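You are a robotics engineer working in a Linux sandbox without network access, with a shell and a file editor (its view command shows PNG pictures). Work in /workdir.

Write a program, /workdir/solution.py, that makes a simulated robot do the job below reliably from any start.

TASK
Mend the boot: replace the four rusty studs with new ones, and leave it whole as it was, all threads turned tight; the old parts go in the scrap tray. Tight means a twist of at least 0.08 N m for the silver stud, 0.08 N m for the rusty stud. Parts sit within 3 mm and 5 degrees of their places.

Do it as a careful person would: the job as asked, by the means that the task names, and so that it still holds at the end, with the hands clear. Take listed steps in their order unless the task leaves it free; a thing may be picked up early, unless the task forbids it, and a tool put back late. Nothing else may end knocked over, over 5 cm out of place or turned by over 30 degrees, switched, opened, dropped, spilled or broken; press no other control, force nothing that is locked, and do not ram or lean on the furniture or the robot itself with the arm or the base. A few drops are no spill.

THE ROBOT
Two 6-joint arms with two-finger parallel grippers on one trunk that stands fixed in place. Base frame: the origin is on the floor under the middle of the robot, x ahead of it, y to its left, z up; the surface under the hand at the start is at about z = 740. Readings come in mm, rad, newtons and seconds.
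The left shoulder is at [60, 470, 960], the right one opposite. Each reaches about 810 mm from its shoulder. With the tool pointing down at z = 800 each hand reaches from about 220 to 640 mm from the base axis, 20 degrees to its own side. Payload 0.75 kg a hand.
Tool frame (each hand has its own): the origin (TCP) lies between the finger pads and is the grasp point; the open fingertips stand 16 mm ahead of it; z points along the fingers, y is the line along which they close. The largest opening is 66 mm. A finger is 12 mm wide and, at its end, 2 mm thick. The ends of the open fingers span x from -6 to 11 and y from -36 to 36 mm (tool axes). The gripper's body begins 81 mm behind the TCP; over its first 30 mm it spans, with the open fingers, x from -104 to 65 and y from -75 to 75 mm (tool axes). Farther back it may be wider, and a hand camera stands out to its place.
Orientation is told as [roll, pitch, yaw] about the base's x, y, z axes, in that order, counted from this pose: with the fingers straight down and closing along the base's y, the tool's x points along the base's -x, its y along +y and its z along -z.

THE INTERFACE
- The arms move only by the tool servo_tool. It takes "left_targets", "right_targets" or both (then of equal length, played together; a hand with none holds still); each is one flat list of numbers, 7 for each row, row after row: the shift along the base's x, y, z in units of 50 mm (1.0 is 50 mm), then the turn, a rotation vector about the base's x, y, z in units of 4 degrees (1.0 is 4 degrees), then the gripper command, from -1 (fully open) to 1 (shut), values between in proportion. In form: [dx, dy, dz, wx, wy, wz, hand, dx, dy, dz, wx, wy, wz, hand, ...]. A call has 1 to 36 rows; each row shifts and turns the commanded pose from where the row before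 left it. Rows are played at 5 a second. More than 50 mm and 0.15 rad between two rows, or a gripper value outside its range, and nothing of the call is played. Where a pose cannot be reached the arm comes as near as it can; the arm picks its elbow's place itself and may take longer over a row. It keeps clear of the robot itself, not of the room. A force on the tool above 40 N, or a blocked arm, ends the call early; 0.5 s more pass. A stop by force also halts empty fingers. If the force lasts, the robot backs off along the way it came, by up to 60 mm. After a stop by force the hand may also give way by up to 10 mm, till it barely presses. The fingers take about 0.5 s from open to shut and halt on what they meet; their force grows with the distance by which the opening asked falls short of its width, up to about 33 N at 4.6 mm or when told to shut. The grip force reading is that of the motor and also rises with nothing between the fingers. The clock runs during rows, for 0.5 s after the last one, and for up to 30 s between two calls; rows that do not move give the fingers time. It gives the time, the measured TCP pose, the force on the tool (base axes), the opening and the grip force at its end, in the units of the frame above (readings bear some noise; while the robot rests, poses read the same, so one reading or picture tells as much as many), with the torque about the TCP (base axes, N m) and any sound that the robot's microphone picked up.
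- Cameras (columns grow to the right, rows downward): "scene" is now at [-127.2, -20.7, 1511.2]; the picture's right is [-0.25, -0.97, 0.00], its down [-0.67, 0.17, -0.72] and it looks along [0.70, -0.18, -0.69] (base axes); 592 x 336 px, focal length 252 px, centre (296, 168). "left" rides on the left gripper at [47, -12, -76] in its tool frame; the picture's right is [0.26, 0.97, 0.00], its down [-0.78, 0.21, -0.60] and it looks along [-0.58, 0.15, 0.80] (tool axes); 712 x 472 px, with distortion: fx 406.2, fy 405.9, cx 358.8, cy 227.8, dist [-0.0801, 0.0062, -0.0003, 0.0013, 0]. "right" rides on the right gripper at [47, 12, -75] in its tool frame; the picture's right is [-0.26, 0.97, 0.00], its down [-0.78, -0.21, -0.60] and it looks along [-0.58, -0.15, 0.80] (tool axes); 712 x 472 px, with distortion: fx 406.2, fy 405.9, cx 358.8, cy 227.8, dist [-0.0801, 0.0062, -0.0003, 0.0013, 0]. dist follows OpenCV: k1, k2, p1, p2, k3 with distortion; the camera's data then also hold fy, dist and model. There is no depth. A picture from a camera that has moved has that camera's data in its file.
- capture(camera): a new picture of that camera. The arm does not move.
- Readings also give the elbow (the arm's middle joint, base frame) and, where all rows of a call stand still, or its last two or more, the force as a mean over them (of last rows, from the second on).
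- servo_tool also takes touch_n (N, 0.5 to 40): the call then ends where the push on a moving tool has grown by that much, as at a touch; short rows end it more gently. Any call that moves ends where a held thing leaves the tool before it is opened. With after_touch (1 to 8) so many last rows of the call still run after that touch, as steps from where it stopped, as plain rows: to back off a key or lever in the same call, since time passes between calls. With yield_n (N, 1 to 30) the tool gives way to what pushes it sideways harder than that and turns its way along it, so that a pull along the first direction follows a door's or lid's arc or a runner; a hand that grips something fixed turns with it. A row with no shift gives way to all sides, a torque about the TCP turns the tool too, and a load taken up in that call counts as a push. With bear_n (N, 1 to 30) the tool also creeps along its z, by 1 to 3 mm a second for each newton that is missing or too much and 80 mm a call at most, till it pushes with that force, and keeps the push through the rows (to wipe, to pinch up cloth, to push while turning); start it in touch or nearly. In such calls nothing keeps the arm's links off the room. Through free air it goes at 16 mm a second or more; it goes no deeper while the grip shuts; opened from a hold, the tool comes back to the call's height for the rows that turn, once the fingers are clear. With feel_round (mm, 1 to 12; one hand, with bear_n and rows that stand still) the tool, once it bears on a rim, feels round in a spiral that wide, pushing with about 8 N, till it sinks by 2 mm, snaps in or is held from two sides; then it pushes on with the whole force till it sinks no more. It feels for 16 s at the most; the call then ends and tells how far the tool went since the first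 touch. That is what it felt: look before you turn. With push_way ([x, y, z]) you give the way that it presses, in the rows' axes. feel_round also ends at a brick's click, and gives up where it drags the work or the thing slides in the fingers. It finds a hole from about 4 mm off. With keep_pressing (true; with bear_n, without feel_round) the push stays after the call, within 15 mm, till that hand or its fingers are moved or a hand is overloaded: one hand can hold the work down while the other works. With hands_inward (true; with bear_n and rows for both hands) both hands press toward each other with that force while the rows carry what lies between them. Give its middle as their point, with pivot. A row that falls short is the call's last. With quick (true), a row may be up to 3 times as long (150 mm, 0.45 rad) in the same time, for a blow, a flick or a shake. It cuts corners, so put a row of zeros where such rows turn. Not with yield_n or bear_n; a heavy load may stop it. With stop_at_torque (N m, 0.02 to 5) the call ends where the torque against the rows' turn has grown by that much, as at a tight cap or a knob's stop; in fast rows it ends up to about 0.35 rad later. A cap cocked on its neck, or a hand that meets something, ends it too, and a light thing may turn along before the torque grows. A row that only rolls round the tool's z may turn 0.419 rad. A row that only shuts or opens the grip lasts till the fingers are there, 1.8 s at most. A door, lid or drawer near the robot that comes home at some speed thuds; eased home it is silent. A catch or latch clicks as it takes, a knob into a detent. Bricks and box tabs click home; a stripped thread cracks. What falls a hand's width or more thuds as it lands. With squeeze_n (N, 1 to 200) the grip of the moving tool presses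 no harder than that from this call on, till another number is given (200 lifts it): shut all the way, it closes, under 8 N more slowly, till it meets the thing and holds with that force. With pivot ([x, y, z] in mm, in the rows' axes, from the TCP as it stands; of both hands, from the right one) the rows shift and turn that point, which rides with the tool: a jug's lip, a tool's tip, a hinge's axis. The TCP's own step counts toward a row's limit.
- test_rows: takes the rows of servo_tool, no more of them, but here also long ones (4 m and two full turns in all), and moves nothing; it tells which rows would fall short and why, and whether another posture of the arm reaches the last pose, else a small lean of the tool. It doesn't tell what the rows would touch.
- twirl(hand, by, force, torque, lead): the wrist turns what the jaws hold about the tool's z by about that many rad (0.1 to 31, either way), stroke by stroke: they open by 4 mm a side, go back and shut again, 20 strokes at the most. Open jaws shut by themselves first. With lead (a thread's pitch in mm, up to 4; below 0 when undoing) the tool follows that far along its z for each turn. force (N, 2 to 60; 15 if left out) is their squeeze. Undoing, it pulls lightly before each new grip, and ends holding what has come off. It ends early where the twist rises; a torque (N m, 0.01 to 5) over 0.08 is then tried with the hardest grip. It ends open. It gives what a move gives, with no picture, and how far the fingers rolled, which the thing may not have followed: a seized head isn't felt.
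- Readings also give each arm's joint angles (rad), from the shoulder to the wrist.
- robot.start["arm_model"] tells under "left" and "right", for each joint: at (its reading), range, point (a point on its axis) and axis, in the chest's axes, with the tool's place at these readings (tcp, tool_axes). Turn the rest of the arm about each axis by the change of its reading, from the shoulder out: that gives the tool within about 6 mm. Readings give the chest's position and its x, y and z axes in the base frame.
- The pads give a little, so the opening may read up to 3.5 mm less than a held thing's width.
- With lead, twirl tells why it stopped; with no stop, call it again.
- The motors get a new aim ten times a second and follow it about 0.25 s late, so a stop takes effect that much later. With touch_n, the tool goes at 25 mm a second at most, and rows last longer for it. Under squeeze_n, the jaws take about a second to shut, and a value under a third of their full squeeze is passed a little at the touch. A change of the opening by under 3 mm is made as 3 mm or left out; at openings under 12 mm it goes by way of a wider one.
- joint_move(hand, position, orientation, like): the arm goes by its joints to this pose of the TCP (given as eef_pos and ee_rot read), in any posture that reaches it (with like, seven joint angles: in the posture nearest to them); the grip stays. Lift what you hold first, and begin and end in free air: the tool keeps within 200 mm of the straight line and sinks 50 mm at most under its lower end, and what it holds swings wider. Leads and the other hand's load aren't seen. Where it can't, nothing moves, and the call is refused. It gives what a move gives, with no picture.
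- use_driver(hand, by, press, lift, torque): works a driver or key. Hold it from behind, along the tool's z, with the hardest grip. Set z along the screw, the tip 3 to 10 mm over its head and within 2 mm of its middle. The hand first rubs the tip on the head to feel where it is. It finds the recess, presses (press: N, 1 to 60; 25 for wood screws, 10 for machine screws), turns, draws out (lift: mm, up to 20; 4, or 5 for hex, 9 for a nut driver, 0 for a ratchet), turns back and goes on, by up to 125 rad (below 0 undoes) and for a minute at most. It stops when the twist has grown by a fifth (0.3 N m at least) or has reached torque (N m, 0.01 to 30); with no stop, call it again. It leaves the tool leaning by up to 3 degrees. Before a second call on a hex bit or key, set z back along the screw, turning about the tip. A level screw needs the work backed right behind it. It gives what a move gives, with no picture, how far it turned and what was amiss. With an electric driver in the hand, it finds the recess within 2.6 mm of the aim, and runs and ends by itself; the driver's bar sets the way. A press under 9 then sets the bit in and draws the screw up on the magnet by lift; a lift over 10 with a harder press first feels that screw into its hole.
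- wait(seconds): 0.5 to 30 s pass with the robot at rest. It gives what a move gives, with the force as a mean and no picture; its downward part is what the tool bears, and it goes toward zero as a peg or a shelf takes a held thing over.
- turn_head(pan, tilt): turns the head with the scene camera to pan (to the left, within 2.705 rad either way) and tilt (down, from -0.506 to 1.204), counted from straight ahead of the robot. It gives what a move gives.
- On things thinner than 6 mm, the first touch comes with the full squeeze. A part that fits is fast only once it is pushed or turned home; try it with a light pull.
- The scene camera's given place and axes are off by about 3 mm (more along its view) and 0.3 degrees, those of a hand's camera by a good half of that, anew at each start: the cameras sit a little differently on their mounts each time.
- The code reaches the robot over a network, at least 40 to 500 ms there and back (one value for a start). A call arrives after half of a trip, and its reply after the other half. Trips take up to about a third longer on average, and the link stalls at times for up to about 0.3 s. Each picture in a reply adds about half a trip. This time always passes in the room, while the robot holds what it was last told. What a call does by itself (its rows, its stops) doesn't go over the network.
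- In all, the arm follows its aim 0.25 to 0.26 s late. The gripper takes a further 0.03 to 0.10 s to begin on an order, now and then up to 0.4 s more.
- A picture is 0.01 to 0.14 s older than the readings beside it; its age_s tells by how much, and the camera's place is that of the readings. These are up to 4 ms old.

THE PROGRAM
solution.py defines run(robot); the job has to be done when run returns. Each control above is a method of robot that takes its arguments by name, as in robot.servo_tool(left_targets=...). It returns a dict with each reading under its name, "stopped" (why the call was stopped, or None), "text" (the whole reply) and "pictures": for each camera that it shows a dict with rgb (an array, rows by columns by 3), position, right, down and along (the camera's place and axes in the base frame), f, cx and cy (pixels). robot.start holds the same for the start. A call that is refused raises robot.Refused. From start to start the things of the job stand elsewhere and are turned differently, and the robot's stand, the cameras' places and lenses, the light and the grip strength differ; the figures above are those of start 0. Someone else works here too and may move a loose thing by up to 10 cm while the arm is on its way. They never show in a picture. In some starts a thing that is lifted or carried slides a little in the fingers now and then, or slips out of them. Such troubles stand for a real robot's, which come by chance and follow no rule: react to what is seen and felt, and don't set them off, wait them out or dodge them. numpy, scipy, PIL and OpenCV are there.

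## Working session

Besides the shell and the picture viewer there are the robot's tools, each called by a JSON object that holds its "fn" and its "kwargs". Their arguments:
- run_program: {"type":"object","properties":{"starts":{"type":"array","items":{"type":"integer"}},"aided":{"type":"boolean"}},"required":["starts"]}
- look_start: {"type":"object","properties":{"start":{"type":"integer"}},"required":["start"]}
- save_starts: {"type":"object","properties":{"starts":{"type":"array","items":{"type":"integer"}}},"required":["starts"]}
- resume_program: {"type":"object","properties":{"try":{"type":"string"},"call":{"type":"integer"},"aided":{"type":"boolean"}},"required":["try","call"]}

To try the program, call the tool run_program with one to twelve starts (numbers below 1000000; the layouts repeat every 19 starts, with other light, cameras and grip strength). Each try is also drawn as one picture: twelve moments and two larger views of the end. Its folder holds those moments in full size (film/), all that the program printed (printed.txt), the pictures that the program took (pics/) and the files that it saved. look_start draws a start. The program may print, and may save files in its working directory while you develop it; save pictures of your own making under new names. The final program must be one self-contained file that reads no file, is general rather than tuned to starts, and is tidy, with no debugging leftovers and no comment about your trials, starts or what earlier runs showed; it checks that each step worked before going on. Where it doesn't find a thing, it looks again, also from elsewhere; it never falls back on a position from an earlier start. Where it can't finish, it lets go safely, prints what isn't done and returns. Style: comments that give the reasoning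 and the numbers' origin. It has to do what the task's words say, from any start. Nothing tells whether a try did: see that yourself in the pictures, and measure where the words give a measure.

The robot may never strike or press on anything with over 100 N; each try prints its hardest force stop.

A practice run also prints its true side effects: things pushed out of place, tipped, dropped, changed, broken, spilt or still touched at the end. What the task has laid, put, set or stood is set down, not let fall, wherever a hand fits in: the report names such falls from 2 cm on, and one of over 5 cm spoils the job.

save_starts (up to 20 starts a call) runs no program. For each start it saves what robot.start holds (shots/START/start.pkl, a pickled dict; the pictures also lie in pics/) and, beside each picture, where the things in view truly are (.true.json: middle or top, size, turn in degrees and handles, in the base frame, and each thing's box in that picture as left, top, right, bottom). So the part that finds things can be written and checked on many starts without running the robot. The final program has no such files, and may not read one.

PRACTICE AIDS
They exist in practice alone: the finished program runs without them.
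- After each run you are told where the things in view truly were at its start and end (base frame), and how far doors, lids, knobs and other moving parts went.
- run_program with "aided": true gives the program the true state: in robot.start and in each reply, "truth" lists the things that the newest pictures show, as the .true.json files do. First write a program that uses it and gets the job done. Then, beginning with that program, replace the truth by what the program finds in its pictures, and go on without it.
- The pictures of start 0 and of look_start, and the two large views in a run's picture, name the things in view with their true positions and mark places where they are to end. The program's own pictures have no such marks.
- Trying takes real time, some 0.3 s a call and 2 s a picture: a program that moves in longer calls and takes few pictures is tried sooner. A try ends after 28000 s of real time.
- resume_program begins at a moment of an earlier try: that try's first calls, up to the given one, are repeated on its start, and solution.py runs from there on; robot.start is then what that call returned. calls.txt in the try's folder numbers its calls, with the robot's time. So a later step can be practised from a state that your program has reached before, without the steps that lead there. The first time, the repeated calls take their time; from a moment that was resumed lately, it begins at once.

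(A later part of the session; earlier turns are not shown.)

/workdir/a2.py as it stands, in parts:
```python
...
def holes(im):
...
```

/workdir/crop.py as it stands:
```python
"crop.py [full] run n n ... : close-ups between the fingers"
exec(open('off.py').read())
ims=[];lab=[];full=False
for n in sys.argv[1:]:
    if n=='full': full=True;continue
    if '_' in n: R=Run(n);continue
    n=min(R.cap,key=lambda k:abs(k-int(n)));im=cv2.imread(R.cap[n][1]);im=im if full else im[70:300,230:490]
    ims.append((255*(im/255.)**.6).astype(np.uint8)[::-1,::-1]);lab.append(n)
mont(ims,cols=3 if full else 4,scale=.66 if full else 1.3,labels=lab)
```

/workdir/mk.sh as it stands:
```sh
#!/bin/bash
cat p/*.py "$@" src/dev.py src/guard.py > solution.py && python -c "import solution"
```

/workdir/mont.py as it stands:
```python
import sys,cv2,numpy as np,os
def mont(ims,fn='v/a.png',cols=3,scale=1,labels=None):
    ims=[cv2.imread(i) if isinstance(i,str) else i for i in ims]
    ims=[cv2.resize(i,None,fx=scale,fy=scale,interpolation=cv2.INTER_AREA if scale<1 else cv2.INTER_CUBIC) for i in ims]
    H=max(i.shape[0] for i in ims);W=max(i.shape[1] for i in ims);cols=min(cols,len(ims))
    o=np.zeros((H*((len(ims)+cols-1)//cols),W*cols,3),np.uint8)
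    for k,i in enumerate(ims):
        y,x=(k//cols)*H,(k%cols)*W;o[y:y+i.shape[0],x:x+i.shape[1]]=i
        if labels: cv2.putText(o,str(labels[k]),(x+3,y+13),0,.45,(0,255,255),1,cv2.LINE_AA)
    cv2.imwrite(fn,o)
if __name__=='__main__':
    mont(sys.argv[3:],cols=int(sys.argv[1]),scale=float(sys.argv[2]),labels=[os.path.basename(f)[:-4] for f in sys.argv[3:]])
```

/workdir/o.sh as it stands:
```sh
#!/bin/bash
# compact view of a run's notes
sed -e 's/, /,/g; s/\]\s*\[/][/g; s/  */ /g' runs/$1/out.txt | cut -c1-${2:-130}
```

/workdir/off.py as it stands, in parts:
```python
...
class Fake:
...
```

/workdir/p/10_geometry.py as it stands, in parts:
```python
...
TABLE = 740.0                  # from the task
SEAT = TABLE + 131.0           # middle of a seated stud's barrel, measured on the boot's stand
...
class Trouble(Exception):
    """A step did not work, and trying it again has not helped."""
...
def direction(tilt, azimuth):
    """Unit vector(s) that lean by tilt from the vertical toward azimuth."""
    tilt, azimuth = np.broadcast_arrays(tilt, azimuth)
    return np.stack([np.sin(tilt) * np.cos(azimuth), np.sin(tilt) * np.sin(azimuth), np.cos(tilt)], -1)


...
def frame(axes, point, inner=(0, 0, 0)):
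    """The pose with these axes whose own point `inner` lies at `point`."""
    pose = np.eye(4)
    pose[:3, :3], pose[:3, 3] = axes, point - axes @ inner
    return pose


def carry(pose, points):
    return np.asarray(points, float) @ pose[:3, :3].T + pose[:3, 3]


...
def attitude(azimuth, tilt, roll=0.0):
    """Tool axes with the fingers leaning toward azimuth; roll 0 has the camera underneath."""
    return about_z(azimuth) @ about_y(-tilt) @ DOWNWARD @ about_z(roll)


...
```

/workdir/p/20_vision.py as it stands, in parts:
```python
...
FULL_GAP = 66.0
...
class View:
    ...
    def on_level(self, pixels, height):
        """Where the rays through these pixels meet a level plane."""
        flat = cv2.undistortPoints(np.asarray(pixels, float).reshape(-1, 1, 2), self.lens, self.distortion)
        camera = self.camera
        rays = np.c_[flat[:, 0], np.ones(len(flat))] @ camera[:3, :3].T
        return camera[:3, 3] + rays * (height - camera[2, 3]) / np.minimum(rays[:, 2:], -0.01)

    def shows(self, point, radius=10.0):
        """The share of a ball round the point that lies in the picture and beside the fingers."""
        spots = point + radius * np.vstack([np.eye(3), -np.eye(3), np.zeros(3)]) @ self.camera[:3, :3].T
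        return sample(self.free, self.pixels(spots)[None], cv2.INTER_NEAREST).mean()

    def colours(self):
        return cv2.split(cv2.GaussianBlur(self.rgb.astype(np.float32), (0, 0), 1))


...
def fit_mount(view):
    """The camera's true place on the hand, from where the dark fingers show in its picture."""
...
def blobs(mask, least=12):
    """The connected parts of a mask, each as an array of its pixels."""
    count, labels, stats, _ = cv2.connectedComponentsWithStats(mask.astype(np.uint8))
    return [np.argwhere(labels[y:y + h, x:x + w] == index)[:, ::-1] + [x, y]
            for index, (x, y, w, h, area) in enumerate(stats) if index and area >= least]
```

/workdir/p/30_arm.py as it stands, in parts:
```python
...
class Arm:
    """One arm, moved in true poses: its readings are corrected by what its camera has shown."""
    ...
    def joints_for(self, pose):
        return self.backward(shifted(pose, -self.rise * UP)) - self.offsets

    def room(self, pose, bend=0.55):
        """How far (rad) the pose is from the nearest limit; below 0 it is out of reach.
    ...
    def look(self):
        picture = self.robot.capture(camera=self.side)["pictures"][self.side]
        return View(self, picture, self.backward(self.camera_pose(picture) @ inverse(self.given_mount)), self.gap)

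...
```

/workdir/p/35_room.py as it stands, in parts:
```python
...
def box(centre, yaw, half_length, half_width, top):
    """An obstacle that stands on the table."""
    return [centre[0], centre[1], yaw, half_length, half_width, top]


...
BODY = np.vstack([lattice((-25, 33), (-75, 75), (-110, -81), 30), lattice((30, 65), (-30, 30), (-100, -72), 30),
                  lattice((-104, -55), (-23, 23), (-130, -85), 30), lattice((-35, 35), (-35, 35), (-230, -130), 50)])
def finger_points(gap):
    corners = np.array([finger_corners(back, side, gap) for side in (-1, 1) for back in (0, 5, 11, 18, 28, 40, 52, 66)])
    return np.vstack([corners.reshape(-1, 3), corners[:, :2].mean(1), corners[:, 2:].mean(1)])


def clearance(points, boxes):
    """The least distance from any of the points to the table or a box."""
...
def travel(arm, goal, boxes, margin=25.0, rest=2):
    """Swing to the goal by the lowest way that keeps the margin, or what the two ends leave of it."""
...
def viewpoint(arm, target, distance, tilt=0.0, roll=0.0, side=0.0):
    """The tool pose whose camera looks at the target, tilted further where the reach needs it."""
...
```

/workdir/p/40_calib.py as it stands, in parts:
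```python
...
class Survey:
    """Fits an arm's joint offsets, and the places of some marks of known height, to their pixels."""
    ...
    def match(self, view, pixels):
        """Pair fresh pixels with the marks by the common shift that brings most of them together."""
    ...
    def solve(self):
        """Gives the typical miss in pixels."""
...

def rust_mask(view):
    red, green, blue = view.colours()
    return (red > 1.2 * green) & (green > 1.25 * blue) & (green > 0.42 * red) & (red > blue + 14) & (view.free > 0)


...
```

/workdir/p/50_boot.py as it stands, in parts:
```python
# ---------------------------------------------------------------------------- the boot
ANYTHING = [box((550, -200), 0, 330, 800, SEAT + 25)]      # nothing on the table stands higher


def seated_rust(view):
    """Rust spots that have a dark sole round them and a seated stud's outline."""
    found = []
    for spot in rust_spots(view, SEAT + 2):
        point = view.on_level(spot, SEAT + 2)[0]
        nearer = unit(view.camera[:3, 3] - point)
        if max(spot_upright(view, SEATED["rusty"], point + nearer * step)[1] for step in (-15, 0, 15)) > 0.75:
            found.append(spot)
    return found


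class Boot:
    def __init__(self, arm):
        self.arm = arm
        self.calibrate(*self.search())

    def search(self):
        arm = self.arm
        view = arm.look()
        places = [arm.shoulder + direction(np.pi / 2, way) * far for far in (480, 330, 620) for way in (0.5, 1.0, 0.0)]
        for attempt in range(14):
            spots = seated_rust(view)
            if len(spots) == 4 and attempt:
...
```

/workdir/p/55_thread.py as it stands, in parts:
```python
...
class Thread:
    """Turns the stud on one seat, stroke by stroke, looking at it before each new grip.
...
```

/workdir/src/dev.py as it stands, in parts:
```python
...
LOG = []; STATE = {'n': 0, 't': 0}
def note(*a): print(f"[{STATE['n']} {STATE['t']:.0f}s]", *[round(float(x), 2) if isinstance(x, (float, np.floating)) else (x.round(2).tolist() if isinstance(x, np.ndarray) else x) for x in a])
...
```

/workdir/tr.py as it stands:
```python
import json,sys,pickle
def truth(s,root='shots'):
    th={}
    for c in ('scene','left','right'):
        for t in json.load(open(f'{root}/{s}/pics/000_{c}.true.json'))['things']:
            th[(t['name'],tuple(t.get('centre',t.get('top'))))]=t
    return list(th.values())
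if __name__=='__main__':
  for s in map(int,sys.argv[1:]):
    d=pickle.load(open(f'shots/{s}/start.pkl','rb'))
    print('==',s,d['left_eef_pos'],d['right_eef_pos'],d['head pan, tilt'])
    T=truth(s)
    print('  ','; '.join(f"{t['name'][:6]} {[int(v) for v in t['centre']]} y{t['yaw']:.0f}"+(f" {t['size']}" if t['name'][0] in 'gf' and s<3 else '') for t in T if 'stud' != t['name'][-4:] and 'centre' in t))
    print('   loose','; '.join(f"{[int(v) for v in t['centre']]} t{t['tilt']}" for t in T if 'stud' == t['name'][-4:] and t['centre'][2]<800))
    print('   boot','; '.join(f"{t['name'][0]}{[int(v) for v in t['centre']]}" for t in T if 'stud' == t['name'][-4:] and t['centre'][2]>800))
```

View /workdir/v/a.png

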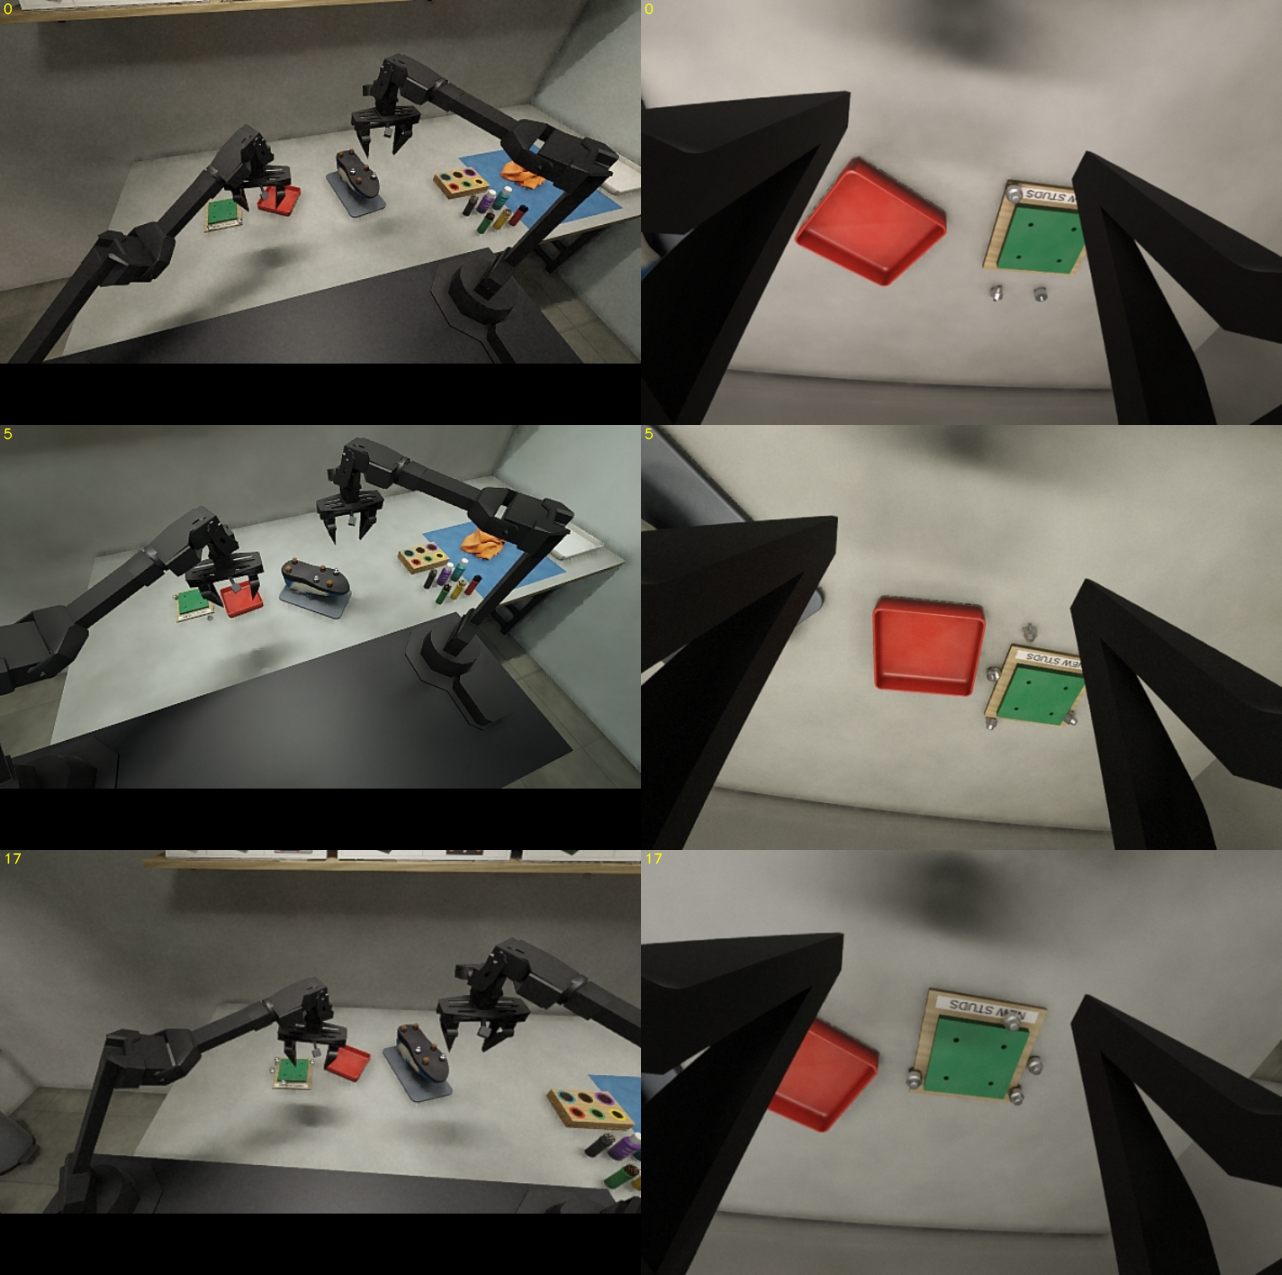

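```bash
cd /workdir
cat a11.py | head -40; python - <<'E'
exec(open('off.py').read())
for s in('left','right'):
    A=Arm(Fake(0),s);print(A.low,A.high)
A=Arm(Fake(0),'left')
for t in range(0,60,5):
    o=[]
    for bend in(.6,.45,.2):
        ok=[r for r in range(200,800,2) if A.room(frame(attitude(0,np.radians(t)),A.shoulder*[1,1,0]+[r,0,749],(3.35,0,12.5)),bend)>0]
        o.append((ok[0],ok[-1]))
    P=frame(attitude(0,np.radians(t)),A.shoulder*[1,1,0]+[ok[-1],0,749],(3.35,0,12.5))
    print(t,o,A.joints_for(P),round(clearance(carry(P,BODY),[]),1))
E
./o.sh 014_start12 | grep  'TRIAL\|caught\| in \[[^ ]*$' | cut -c1-100
```

```text
from a2 import *
np.set_printoptions(precision=1)
ALL=[]
for run in('009_start2','009_start8','009_start1','008_start2','007_start6'):
  for h in('left','right'):
    L=[e for e in pickle.load(open(f'runs/{run}/log.pkl','rb')) if e['h']==h]
    if not L: continue
    Dd=[]
    for i,e in enumerate(L):
        if e['kind']!='cap' or L[i-1]['kind']=='cap': continue
        qc=ik(h,*e['cmd'],margin=-.1);q=ik(h,*rd(e['r'],h),margin=-.1)
        if q is not None and qc is not None: Dd.append((qc,q))
    qc,q=map(np.array,zip(*Dd));dq=np.diff(qc,axis=0,prepend=qc[:1]);out=[]
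    G={1:np.sin(q[:,1]+.2)*.5+.4*np.sin(q[:,1]+q[:,2])+.1*np.sin(q[:,1]+q[:,2]+q[:,4]),2:np.sin(q[:,1]+q[:,2])*.75+.25*np.sin(q[:,1]+q[:,2]+q[:,4])}
    for j in range(6):
        m=(abs(dq[:,j])>.04)&(q[:,2]>.65);g=G.get(j,1+0*q[:,0]);X=np.c_[g,g*np.sign(dq[:,j])][m];y=(q-qc)[m,j]*1e3
        c=np.linalg.lstsq(X,y,rcond=None)[0];out.append(f'{c} sd{np.std(y-X@c):.1f}')
    print(run,h,*out)
[-3.05 -1.82  0.03 -3.05 -1.83 -3.05] [3.05 1.22 3.11 3.05 2.2  3.05]
[-3.05 -1.82  0.03 -3.05 -1.83 -3.05] [3.05 1.22 3.11 3.05 2.2  3.05]
0 [(200, 574), (200, 586), (200, 592)] [-0.    1.19  0.57 -0.    1.38 -0.  ] 93.5
5 [(204, 594), (204, 604), (204, 610)] [-0.    1.18  0.58 -0.    1.29 -0.  ] 87.8
10 [(272, 612), (272, 624), (272, 628)] [-0.    1.18  0.59 -0.    1.2  -0.  ] 81.5
15 [(342, 630), (342, 642), (342, 646)] [-0.    1.19  0.59 -0.    1.1  -0.  ] 74.7
20 [(410, 648), (410, 660), (410, 662)] [-0.    1.18  0.62 -0.    0.99 -0.  ] 67.3
25 [(474, 664), (474, 676), (474, 678)] [-0.    1.19  0.63 -0.    0.89 -0.  ] 59.5
30 [(534, 680), (534, 692), (534, 692)] [-0.    1.18  0.67 -0.    0.77 -0.  ] 51.4
35 [(590, 696), (590, 704), (590, 704)] [-0.    1.18  0.71 -0.    0.64 -0.  ] 42.9
40 [(642, 710), (642, 716), (642, 716)] [-0.    1.19  0.74 -0.    0.52 -0.  ] 34.1
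45 [(686, 722), (686, 726), (686, 726)] [-0.    1.19  0.77 -0.    0.4  -0.  ] 25.2
50 [(722, 732), (722, 732), (722, 732)] [-0.    1.19  0.83 -0.    0.25 -0.  ] 16.1
[71 120s] TRIAL 0 0.48
[76 124s] in [-0.65,0.13,3.32]
[82 128s] caught True 0.7 ('r',[415,-297,876],-138,0)
[91 139s] TRIAL 1.5 0.94
[96 143s] in [0.28,-2.71,4.51]
[128 176s] caught False 5.5 ('r',[420,-297,877],-54,1)
[137 190s] TRIAL 3 0.6
[142 194s] in [0.36,-2.92,4.67]
[175 228s] caught False 5.5 ('r',[420,-297,877],-54,0)
[185 242s] TRIAL -2.2 0.44
[190 246s] in [-0.29,2.5,4.61]
[222 279s] caught False 5.5 ('r',[418,-293,877],-53,1)
[228 290s] TRIAL 0 0.6
[233 294s] in [-0.9,-0.5,3.39]
[239 298s] caught True 0.7 ('r',[415,-297,876],-138,0)Traceback (most recent call last):
  File "<stdin>", line 9, in <module>
IndexError: list index out of range
```

```bash
cd /workdir && python - <<'E'
s=open('p/40_calib.py').read()
s=s.replace('''def rust_mask(view):''','''ANYTHING = [box((550, -200), 0, 330, 800, SEAT + 25)]      # nothing on the table stands higher

# (distance, tilt, roll, side lean): pictures from all round, so that every wrist joint's offset shows.
ROUND_TRIP = ((220, -0.4, 0.5, 0), (200, -0.1, 1.5, 0.3), (230, 0.3, 2.6, 0), (220, 0.2, 0, 0.3),
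              (200, -0.2, -0.6, -0.3), (200, 0.1, -1.6, -0.3), (240, 0.4, -2.6, 0))


def calibrate(view, find_marks, height, boxes):
    """Calibrate an arm on the marks that this first view shows; gives the marks and all views."""
    arm, views, spots = view.arm, [view], find_marks(view)
    survey = Survey(arm, view.on_level(spots, height))
    survey.match(view, spots)
    for station in ROUND_TRIP:
        view = look_at(arm, survey.marks.mean(0), boxes, *station)
        if view is not None:
            views.append(view)
            survey.match(view, find_marks(view))
            survey.solve()
    arm.mount = np.median([fit_mount(view) for view in views], axis=0)
    miss = survey.solve()
    note("calibrate", arm.side, miss, np.degrees(arm.offsets), arm.rise, survey.marks[:, :2], [len(s[1]) for s in survey.sightings])
    return survey.marks, views


def rust_mask(view):''')
open('p/40_calib.py','w').write(s)
s=open('p/35_room.py').read()
s+='''def look_at(arm, target, boxes, distance, *angles):
    """A picture of the target, from farther off where the hand needs room; None if out of reach."""
    hand = np.vstack([finger_points(FULL_GAP), BODY])
    for more in range(0, 200, 20):
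        pose = viewpoint(arm, target, distance + more, *angles)
        if pose is not None and clearance(carry(pose, hand), boxes) > 0.15 * distance:
            travel(arm, pose, boxes)
            return arm.look()
    return None


'''
open('p/35_room.py','w').write(s)
s=open('p/50_boot.py').read()
s=s.replace('''ANYTHING = [box((550, -200), 0, 330, 800, SEAT + 25)]      # nothing on the table stands higher


''','')
open('p/50_boot.py','w').write(s)
E
cat > p/45_table.py <<'E'
# ---------------------------------------------------------------------------- block and tray
PLATE = TABLE + 18.0           # top of the block's green plate


def green_mask(view):
    red, green, blue = view.colours()
    return (green > 1.35 * red + 6) & (green > 1.1 * blue) & (view.free > 0)


def plate_holes(view):
    """Pixels at the middle of each small dark spot that has green all round it."""
    plate, green = green_mask(view), view.colours()[1]
    usual, spots = cv2.medianBlur(view.rgb[..., 1], 41), []
    for blob in blobs(green < 0.55 * usual, 4):
        if np.ptp(blob, axis=0).max() < 30:
            mask = np.zeros(green.shape, np.uint8)
            mask[blob[:, 1], blob[:, 0]] = 1
            inner, outer = (cv2.dilate(mask, None, iterations=n) > 0 for n in (2, 4))
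            if plate[outer & ~inner].mean() > 0.97:
                darkness = np.clip(0.9 - green[inner] / np.median(green[outer & ~inner]), 1e-6, 0.6)
                spots.append(darkness @ np.argwhere(inner)[:, ::-1] / darkness.sum())
    return spots


class Block:
    def __init__(self, arm, boxes):
        view = arm.look()
        places = [arm.shoulder + direction(np.pi / 2, way) * far for far in (540, 380) for way in (-0.55, -0.1, -1.0)]
        for attempt in range(12):
            if attempt and len(plate_holes(view)) >= (3 if attempt < 3 else 2):
                break
            green = max(blobs(green_mask(view), 150), key=len, default=None)
            near = green is not None and attempt % 3 < 2
            target = view.on_level(green.mean(0), PLATE)[0] if near else np.r_[places[attempt % 6][:2], PLATE]
            view = look_at(arm, target, ANYTHING, 260, -0.3, 0.4 * (attempt % 3)) or view
        else:
            raise Trouble("the block for the new studs was not found")
        self.holes, self.views = calibrate(view, plate_holes, PLATE, boxes)


E
cat > src/e8.py <<'E'
LIMIT=700
def run(robot):
    L=Arm(robot,'left');boxes=[box((500,-300),0,300,280,SEAT+15),box((550,150),0,200,250,TABLE+30)]
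    B=Block(L,boxes);mid=B.holes.mean(0)
    for st in((-.3,0),(0,1.3),(0,-1.3)):
        v=look_at(L,mid,boxes,290,*st);note('wide',v and v.n)
    T={(t['name'],tuple(t['centre'])):t for e in LOG if e['call']=='capture' for t in e['r']['truth'] if 'centre' in t}.values()
    blk=[t for t in T if t['name'].startswith('green')][0]
    for t in T:
        if t['name'].endswith('stud') and t['centre'][2]<800:
            p=np.array(t['centre']);p[:2]+=(mid-blk['centre'])[:2]-[5,0]
            V=[look_at(L,p,boxes,150,*st) for st in((0,1.2),(0,0),(0,-1.2))]
            note('close',[v and v.n for v in V],t['centre'],t['tilt'],p)
E
./mk.sh src/e8.py
```

```text
(no output)
```

{"fn": "run_program", "kwargs": {"starts": [0,3,4,5,6,9,10,11,12,17], "aided": true}}

```text
start 0: the program ran to its end; ended at 79 s after 48 calls; force stops 0; side effects: none; picture: runs/015_start0/film.png
truly, at the start (base frame, mm): football boot middle [573.0, -343.0, 803.0], turned -172.0 degrees; silver stud middle [702.0, 125.0, 750.0], turned 106.0 degrees; silver stud middle [522.0, 102.0, 758.0], turned -76.0 degrees; silver stud middle [551.0, -318.0, 871.0], turned -172.0 degrees; silver stud middle [696.0, 189.0, 750.0], turned 131.0 degrees; silver stud middle [511.0, -381.0, 871.0], turned -172.0 degrees; rusty stud middle [658.0, -308.0, 871.0], turned -172.0 degrees; rusty stud middle [664.0, -353.0, 871.0], turned -172.0 degrees; rusty stud middle [559.0, -373.0, 871.0], turned -172.0 degrees; rusty stud middle [503.0, -323.0, 871.0], turned -172.0 degrees; scrap top [595.0, -50.0, 744.0], turned -31.0 degrees; scrap tray middle [595.0, -50.0, 755.0], turned -31.0 degrees; green stud block middle [585.0, 160.0, 749.0], turned -90.0 degrees
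truly, at the end (base frame, mm): football boot middle [573.0, -343.0, 803.0], turned -172.0 degrees; silver stud middle [702.0, 125.0, 750.0], turned 106.0 degrees; silver stud middle [522.0, 102.0, 758.0], turned -76.0 degrees; silver stud middle [551.0, -318.0, 871.0], turned -172.0 degrees; silver stud middle [519.0, 201.0, 758.0], turned 7.0 degrees; silver stud middle [696.0, 189.0, 750.0], turned 131.0 degrees; silver stud middle [511.0, -381.0, 871.0], turned -172.0 degrees; rusty stud middle [658.0, -308.0, 871.0], turned -172.0 degrees; rusty stud middle [664.0, -353.0, 871.0], turned -172.0 degrees; rusty stud middle [559.0, -373.0, 871.0], turned -172.0 degrees; rusty stud middle [503.0, -323.0, 871.0], turned -172.0 degrees; scrap top [595.0, -50.0, 744.0], turned -31.0 degrees; green stud block middle [585.0, 160.0, 749.0], turned -90.0 degrees; scrap tray middle [595.0, -50.0, 755.0], turned -31.0 degrees
real s 49 cpu 2

start 3: the program ran to its end; ended at 70 s after 48 calls; force stops 0; side effects: none; picture: runs/015_start3/film.png
truly, at the start (base frame, mm): football boot middle [484.0, -104.0, 803.0], turned -146.0 degrees; silver stud middle [601.0, 198.0, 749.0], turned -169.0 degrees; silver stud middle [454.0, -91.0, 871.0], turned -146.0 degrees; silver stud middle [509.0, 220.0, 749.0], turned 125.0 degrees; silver stud middle [445.0, -165.0, 871.0], turned -146.0 degrees; rusty stud middle [546.0, -36.0, 871.0], turned -146.0 degrees; rusty stud middle [571.0, -74.0, 871.0], turned -146.0 degrees; rusty stud middle [485.0, -138.0, 871.0], turned -146.0 degrees; rusty stud middle [413.0, -117.0, 871.0], turned -146.0 degrees; scrap top [605.0, 117.0, 744.0], turned -97.0 degrees; scrap tray middle [605.0, 117.0,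 755.0], turned -97.0 degrees; green stud block middle [616.0, 315.0, 749.0], turned -83.0 degrees
truly, at the end (base frame, mm): football boot middle [484.0, -104.0, 803.0], turned -146.0 degrees; silver stud middle [529.0, 411.0, 750.0], turned 10.0 degrees; silver stud middle [454.0, -91.0, 871.0], turned -146.0 degrees; silver stud middle [669.0, 426.0, 749.0], turned -93.0 degrees; silver stud middle [445.0, -165.0, 871.0], turned -146.0 degrees; rusty stud middle [546.0, -36.0, 871.0], turned -146.0 degrees; rusty stud middle [571.0, -74.0, 871.0], turned -146.0 degrees; rusty stud middle [485.0, -138.0, 871.0], turned -146.0 degrees; rusty stud middle [413.0, -117.0, 871.0], turned -146.0 degrees; scrap top [605.0, 117.0, 744.0], turned -97.0 degrees; green stud block middle [616.0, 315.0, 749.0], turned -83.0 degrees; scrap tray middle [605.0, 117.0, 755.0], turned -97.0 degrees
real s 47 cpu 2

start 4: the program ran to its end; ended at 66 s after 48 calls; force stops 0; side effects: none; picture: runs/015_start4/film.png
truly, at the start (base frame, mm): football boot middle [525.0, -294.0, 803.0], turned -177.0 degrees; silver stud middle [610.0, 272.0, 750.0], turned -163.0 degrees; silver stud middle [505.0, 185.0, 750.0], turned 162.0 degrees; silver stud middle [506.0, -268.0, 871.0], turned -177.0 degrees; silver stud middle [520.0, 135.0, 758.0], turned -19.0 degrees; silver stud middle [688.0, 137.0, 749.0], turned -83.0 degrees; silver stud middle [461.0, -327.0, 871.0], turned -177.0 degrees; rusty stud middle [613.0, -266.0, 871.0], turned -177.0 degrees; rusty stud middle [616.0, -312.0, 871.0], turned -177.0 degrees; rusty stud middle [509.0, -323.0, 871.0], turned -177.0 degrees; rusty stud middle [457.0, -269.0, 871.0], turned -177.0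 degrees; scrap top [619.0, -75.0, 744.0], turned 6.0 degrees
truly, at the end (base frame, mm): football boot middle [525.0, -294.0, 803.0], turned -177.0 degrees; silver stud middle [506.0, -268.0, 871.0], turned -177.0 degrees; silver stud middle [520.0, 135.0, 758.0], turned -19.0 degrees; silver stud middle [688.0, 137.0, 749.0], turned -83.0 degrees; silver stud middle [461.0, -327.0, 871.0], turned -177.0 degrees; rusty stud middle [613.0, -266.0, 871.0], turned -177.0 degrees; rusty stud middle [616.0, -312.0, 871.0], turned -177.0 degrees; rusty stud middle [509.0, -323.0, 871.0], turned -177.0 degrees; rusty stud middle [457.0, -269.0, 871.0], turned -177.0 degrees; scrap top [619.0, -75.0, 744.0], turned 6.0 degrees; green stud block middle [585.0, 160.0, 749.0], turned -90.0 degrees; scrap tray middle [619.0, -75.0, 755.0], turned 6.0 degrees
real s 45 cpu 2

start 5: the program ran to its end; ended at 66 s after 48 calls; force stops 0; side effects: none; picture: runs/015_start5/film.png
truly, at the start (base frame, mm): football boot middle [466.0, -225.0, 803.0], turned -133.0 degrees; silver stud middle [488.0, 160.0, 749.0], turned 108.0 degrees; silver stud middle [621.0, 268.0, 757.0], turned 77.0 degrees; silver stud middle [433.0, -219.0, 871.0], turned -133.0 degrees; silver stud middle [567.0, 136.0, 749.0], turned 175.0 degrees; silver stud middle [664.0, 160.0, 749.0], turned -41.0 degrees; silver stud middle [441.0, -294.0, 871.0], turned -133.0 degrees; rusty stud middle [474.0, -258.0, 871.0], turned -133.0 degrees; rusty stud middle [399.0, -254.0, 871.0], turned -133.0 degrees; scrap top [538.0, 40.0, 744.0], turned -174.0 degrees; scrap tray middle [538.0, 40.0, 755.0], turned -174.0 degrees
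truly, at the end (base frame, mm): football boot middle [466.0, -225.0, 803.0], turned -133.0 degrees; silver stud middle [621.0, 268.0, 757.0], turned 77.0 degrees; silver stud middle [433.0, -219.0, 871.0], turned -133.0 degrees; silver stud middle [567.0, 136.0, 749.0], turned 175.0 degrees; silver stud middle [664.0, 160.0, 749.0], turned -41.0 degrees; silver stud middle [441.0, -294.0, 871.0], turned -133.0 degrees; rusty stud middle [474.0, -258.0, 871.0], turned -133.0 degrees; rusty stud middle [399.0, -254.0, 871.0], turned -133.0 degrees; scrap top [538.0, 40.0, 744.0], turned -174.0 degrees; scrap tray middle [538.0, 40.0, 755.0], turned -174.0 degrees; green stud block middle [585.0, 210.0, 749.0], turned -90.0 degrees
real s 45 cpu 2

start 6: the program ran to its end; ended at 70 s after 48 calls; force stops 0; side effects: none; picture: runs/015_start6/film.png
truly, at the start (base frame, mm): football boot middle [494.0, -272.0, 803.0], turned -143.0 degrees; silver stud middle [521.0, 72.0, 749.0], turned -3.0 degrees; silver stud middle [413.0, 175.0, 749.0], turned -119.0 degrees; silver stud middle [463.0, -260.0, 871.0], turned -143.0 degrees; silver stud middle [558.0, 127.0, 762.0], turned -95.0 degrees; silver stud middle [458.0, -335.0, 871.0], turned -143.0 degrees; rusty stud middle [552.0, -201.0, 871.0], turned -143.0 degrees; rusty stud middle [579.0, -237.0, 871.0], turned -143.0 degrees; rusty stud middle [496.0, -305.0, 871.0], turned -143.0 degrees; rusty stud middle [423.0, -289.0, 871.0], turned -143.0 degrees; scrap top [517.0, -6.0, 744.0], turned -90.0 degrees; scrap tray middle [517.0, -6.0, 755.0], turned -90.0 degrees; green stud block middle [528.0, 157.0, 749.0], turned -95.0 degrees
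truly, at the end (base frame, mm): football boot middle [494.0, -272.0, 803.0], turned -143.0 degrees; silver stud middle [413.0, 175.0, 749.0], turned -119.0 degrees; silver stud middle [463.0, -260.0, 871.0], turned -143.0 degrees; silver stud middle [461.0, 253.0, 750.0], turned -100.0 degrees; silver stud middle [458.0, -335.0, 871.0], turned -143.0 degrees; rusty stud middle [552.0, -201.0, 871.0], turned -143.0 degrees; rusty stud middle [579.0, -237.0, 871.0], turned -143.0 degrees; rusty stud middle [496.0, -305.0, 871.0], turned -143.0 degrees; rusty stud middle [423.0, -289.0, 871.0], turned -143.0 degrees; scrap top [517.0, -6.0, 744.0], turned -90.0 degrees; green stud block middle [528.0, 157.0, 749.0], turned -95.0 degrees; scrap tray middle [517.0, -6.0, 755.0], turned -90.0 degrees
real s 45 cpu 2

start 9: the program ran to its end; ended at 73 s after 48 calls; force stops 0; side effects: none; picture: runs/015_start9/film.png
truly, at the start (base frame, mm): football boot middle [560.0, -325.0, 803.0], turned -109.0 degrees; silver stud middle [530.0, 220.0, 757.0], turned 84.0 degrees; silver stud middle [528.0, -332.0, 871.0], turned -109.0 degrees; silver stud middle [647.0, 208.0, 750.0], turned -64.0 degrees; silver stud middle [480.0, 135.0, 758.0], turned -148.0 degrees; silver stud middle [565.0, -397.0, 871.0], turned -109.0 degrees; rusty stud middle [568.0, -233.0, 871.0], turned -109.0 degrees; rusty stud middle [612.0, -248.0, 871.0], turned -109.0 degrees; rusty stud middle [581.0, -351.0, 871.0], turned -109.0 degrees; rusty stud middle [511.0, -378.0, 871.0], turned -109.0 degrees; scrap top [543.0, -59.0, 744.0], turned 149.0 degrees; scrap tray middle [543.0, -59.0, 755.0], turned 149.0 degrees; green stud block middle [535.0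, 160.0, 749.0], turned -90.0 degrees
truly, at the end (base frame, mm): football boot middle [560.0, -325.0, 803.0], turned -109.0 degrees; silver stud middle [530.0, 220.0, 757.0], turned 84.0 degrees; silver stud middle [570.0, 272.0, 749.0], turned 166.0 degrees; silver stud middle [528.0, -332.0, 871.0], turned -109.0 degrees; silver stud middle [565.0, -397.0, 871.0], turned -109.0 degrees; rusty stud middle [568.0, -233.0, 871.0], turned -109.0 degrees; rusty stud middle [612.0, -248.0, 871.0], turned -109.0 degrees; rusty stud middle [581.0, -351.0, 871.0], turned -109.0 degrees; rusty stud middle [511.0, -378.0, 871.0], turned -109.0 degrees; scrap top [543.0, -59.0, 744.0], turned 149.0 degrees; green stud block middle [535.0, 160.0, 749.0], turned -90.0 degrees; scrap tray middle [543.0, -59.0, 755.0], turned 149.0 degrees
real s 48 cpu 2

start 10: the program ran to its end; ended at 68 s after 48 calls; force stops 0; side effects: none; picture: runs/015_start10/film.png
truly, at the start (base frame, mm): football boot middle [355.0, -230.0, 803.0], turned 173.0 degrees; silver stud middle [341.0, -200.0, 871.0], turned 173.0 degrees; silver stud middle [286.0, -251.0, 871.0], turned 173.0 degrees; rusty stud middle [447.0, -218.0, 871.0], turned 173.0 degrees; rusty stud middle [441.0, -263.0, 871.0], turned 173.0 degrees; rusty stud middle [334.0, -256.0, 871.0], turned 173.0 degrees; rusty stud middle [293.0, -194.0, 871.0], turned 173.0 degrees; scrap top [554.0, -53.0, 744.0], turned 85.0 degrees
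truly, at the end (base frame, mm): football boot middle [355.0, -230.0, 803.0], turned 173.0 degrees; silver stud middle [341.0, -200.0, 871.0], turned 173.0 degrees; silver stud middle [612.0, 164.0, 757.0], turned 170.0 degrees; silver stud middle [589.0, 93.0, 758.0], turned 59.0 degrees; silver stud middle [286.0, -251.0, 871.0], turned 173.0 degrees; rusty stud middle [447.0, -218.0, 871.0], turned 173.0 degrees; rusty stud middle [441.0, -263.0, 871.0], turned 173.0 degrees; rusty stud middle [334.0, -256.0, 871.0], turned 173.0 degrees; rusty stud middle [293.0, -194.0, 871.0], turned 173.0 degrees; scrap top [554.0, -53.0, 744.0], turned 85.0 degrees; green stud block middle [549.0, 152.0, 749.0], turned -86.0 degrees; scrap tray middle [554.0, -53.0, 755.0], turned 85.0 degrees
real s 45 cpu 2

start 11: the program ran to its end; ended at 73 s after 46 calls; force stops 0; side effects: none; picture: runs/015_start11/film.png
truly, at the start (base frame, mm): football boot middle [533.0, -334.0, 803.0], turned -170.0 degrees; silver stud middle [511.0, -11.0, 749.0], turned -129.0 degrees; silver stud middle [511.0, -310.0, 871.0], turned -170.0 degrees; silver stud middle [569.0, 48.0, 758.0], turned -177.0 degrees; silver stud middle [636.0, 167.0, 750.0], turned 106.0 degrees; silver stud middle [473.0, -374.0, 871.0], turned -170.0 degrees; rusty stud middle [617.0, -297.0, 871.0], turned -170.0 degrees; rusty stud middle [625.0, -342.0, 871.0], turned -170.0 degrees; rusty stud middle [520.0, -365.0, 871.0], turned -170.0 degrees; rusty stud middle [463.0, -317.0, 871.0], turned -170.0 degrees; scrap top [564.0, -134.0, 744.0], turned -60.0 degrees; green stud block middle [535.0, 110.0, 749.0], turned -90.0 degrees; scrap tray middle [564.0, -134.0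, 755.0], turned -60.0 degrees
truly, at the end (base frame, mm): football boot middle [533.0, -334.0, 803.0], turned -170.0 degrees; silver stud middle [527.0, 222.0, 750.0], turned -169.0 degrees; silver stud middle [511.0, -310.0, 871.0], turned -170.0 degrees; silver stud middle [473.0, -374.0, 871.0], turned -170.0 degrees; rusty stud middle [617.0, -297.0, 871.0], turned -170.0 degrees; rusty stud middle [625.0, -342.0, 871.0], turned -170.0 degrees; rusty stud middle [520.0, -365.0, 871.0], turned -170.0 degrees; rusty stud middle [463.0, -317.0, 871.0], turned -170.0 degrees; scrap top [564.0, -134.0, 744.0], turned -60.0 degrees; green stud block middle [535.0, 110.0, 749.0], turned -90.0 degrees; scrap tray middle [564.0, -134.0, 755.0], turned -60.0 degrees
real s 46 cpu 2

start 12: the program ran to its end; ended at 71 s after 48 calls; force stops 0; side effects: none; picture: runs/015_start12/film.png
truly, at the start (base frame, mm): football boot middle [486.0, -314.0, 803.0], turned -171.0 degrees; silver stud middle [464.0, -289.0, 871.0], turned -171.0 degrees; silver stud middle [425.0, -352.0, 871.0], turned -171.0 degrees; rusty stud middle [571.0, -278.0, 871.0], turned -171.0 degrees; rusty stud middle [577.0, -323.0, 871.0], turned -171.0 degrees; rusty stud middle [472.0, -344.0, 871.0], turned -171.0 degrees; rusty stud middle [416.0, -295.0, 871.0], turned -171.0 degrees; scrap top [531.0, -92.0, 744.0], turned 42.0 degrees
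truly, at the end (base frame, mm): football boot middle [486.0, -314.0, 803.0], turned -171.0 degrees; silver stud middle [464.0, -289.0, 871.0], turned -171.0 degrees; silver stud middle [679.0, 94.0, 750.0], turned -110.0 degrees; silver stud middle [647.0, 161.0, 757.0], turned -75.0 degrees; silver stud middle [425.0, -352.0, 871.0], turned -171.0 degrees; rusty stud middle [571.0, -278.0, 871.0], turned -171.0 degrees; rusty stud middle [577.0, -323.0, 871.0], turned -171.0 degrees; rusty stud middle [472.0, -344.0, 871.0], turned -171.0 degrees; rusty stud middle [416.0, -295.0, 871.0], turned -171.0 degrees; scrap top [531.0, -92.0, 744.0], turned 42.0 degrees; green stud block middle [585.0, 110.0, 749.0], turned -90.0 degrees; scrap tray middle [531.0, -92.0, 755.0], turned 42.0 degrees
real s 46 cpu 2

start 17: the program ran to its end; ended at 66 s after 48 calls; force stops 0; side effects: none; picture: runs/015_start17/film.png
truly, at the start (base frame, mm): football boot middle [580.0, -276.0, 803.0], turned -161.0 degrees; silver stud middle [586.0, 214.0, 758.0], turned 180.0 degrees; silver stud middle [542.0, 224.0, 750.0], turned -142.0 degrees; silver stud middle [554.0, -255.0, 871.0], turned -161.0 degrees; silver stud middle [583.0, 87.0, 758.0], turned -83.0 degrees; silver stud middle [485.0, 174.0, 758.0], turned 40.0 degrees; silver stud middle [526.0, -324.0, 871.0], turned -161.0 degrees; rusty stud middle [657.0, -225.0, 871.0], turned -161.0 degrees; rusty stud middle [672.0, -269.0, 871.0], turned -161.0 degrees; rusty stud middle [572.0, -308.0, 871.0], turned -161.0 degrees; rusty stud middle [508.0, -269.0, 871.0], turned -161.0 degrees; scrap top [595.0, -38.0, 744.0], turned -26.0 degrees; green stud block middle [541.0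, 149.0, 749.0], turned -89.0 degrees; scrap tray middle [595.0, -38.0, 755.0], turned -26.0 degrees
truly, at the end (base frame, mm): football boot middle [580.0, -276.0, 803.0], turned -161.0 degrees; silver stud middle [586.0, 214.0, 758.0], turned 180.0 degrees; silver stud middle [542.0, 224.0, 750.0], turned -142.0 degrees; silver stud middle [554.0, -255.0, 871.0], turned -161.0 degrees; silver stud middle [583.0, 87.0, 758.0], turned -83.0 degrees; silver stud middle [485.0, 174.0, 758.0], turned 40.0 degrees; silver stud middle [526.0, -324.0, 871.0], turned -161.0 degrees; rusty stud middle [657.0, -225.0, 871.0], turned -161.0 degrees; rusty stud middle [672.0, -269.0, 871.0], turned -161.0 degrees; rusty stud middle [572.0, -308.0, 871.0], turned -161.0 degrees; rusty stud middle [508.0, -269.0, 871.0], turned -161.0 degrees; scrap top [595.0, -38.0, 744.0], turned -26.0 degrees; green stud block middle [541.0, 149.0, 749.0], turned -89.0 degrees; scrap tray middle [595.0, -38.0, 755.0], turned -26.0 degrees
real s 44 cpu 2
```

```bash
cd /workdir && for s in 0 3 4 5 6 9 10 11 12 17; do ./o.sh 015_start$s 200 | grep calib | sed 's/\[\[.*\]\]//'; done; ./o.sh 015_start11;  python crop.py full 015_start5 4 10 20 22 26 32 34 38 44
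```

```text
[18 27s] calibrate left 0.14 [0.0,-0.05,-0.05,-1.77,0.75,-4.77] -1.35 [4,4,4,4,3,2,2]
[18 22s] calibrate left 0.12 [0.0,0.04,-0.2,1.64,0.7,-2.99] -0.46 [4,4,3,2,4,2,2,3]
[18 22s] calibrate left 0.26 [0.0,0.31,-0.15,0.74,-2.7,3.55] 3.06 [4,4,3,4,3,2,2]
[18 22s] calibrate left 0.17 [0.0,-0.08,0.34,-0.03,-0.67,-1.64] 0.13 [4,4,4,4,4,2,2]
[18 23s] calibrate left 0.17 [0.0,0.12,-0.21,-1.68,0.47,0.08] -0.33 [3,3,2,3,2,2,2]
[18 25s] calibrate left 0.16 [0.0,-0.11,0.19,-0.46,0.44,-1.69] 0.57 [4,2,3,4,2,2]
[18 24s] calibrate left 0.1 [0.0,0.1,-0.01,0.43,-0.0,0.81] 0.59 [3,3,3,3,2]
[18 25s] calibrate left 0.29 [0.0,0.23,-0.3,4.19,1.16,-3.63] 2.97 [4,4,3,4,4,2,2]
[18 24s] calibrate left 0.14 [0.0,0.03,0.18,-4.37,0.75,-0.74] -0.36 [4,4,2,4,3,3]
[18 22s] calibrate left 0.31 [0.0,-0.6,0.31,-1.8,3.07,0.56] -4.42 [4,4,3,4,2,2,2]
[18 25s] calibrate left 0.29 [0.0,0.23,-0.3,4.19,1.16,-3.63] 2.97 [[501.97,124.42],[500.54,70.61],[555.7,123.27],[554.33,69.43]][4
[20 29s] wide 20
[22 32s] wide 22
[24 36s] wide 24
[28 44s] close [26,28,None][511.0,-11.0,749.0] 39 [499.13,-24.07,749.0]
[34 53s] close [30,32,34][569.0,48.0,758.0] 0 [557.13,34.93,758.0]
[40 63s] close [36,38,40][636.0,167.0,750.0] 180 [624.13,153.93,750.0]
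[46 73s] close [42,44,46][527.0,222.0,750.0] 121 [515.13,208.93,750.0]
```

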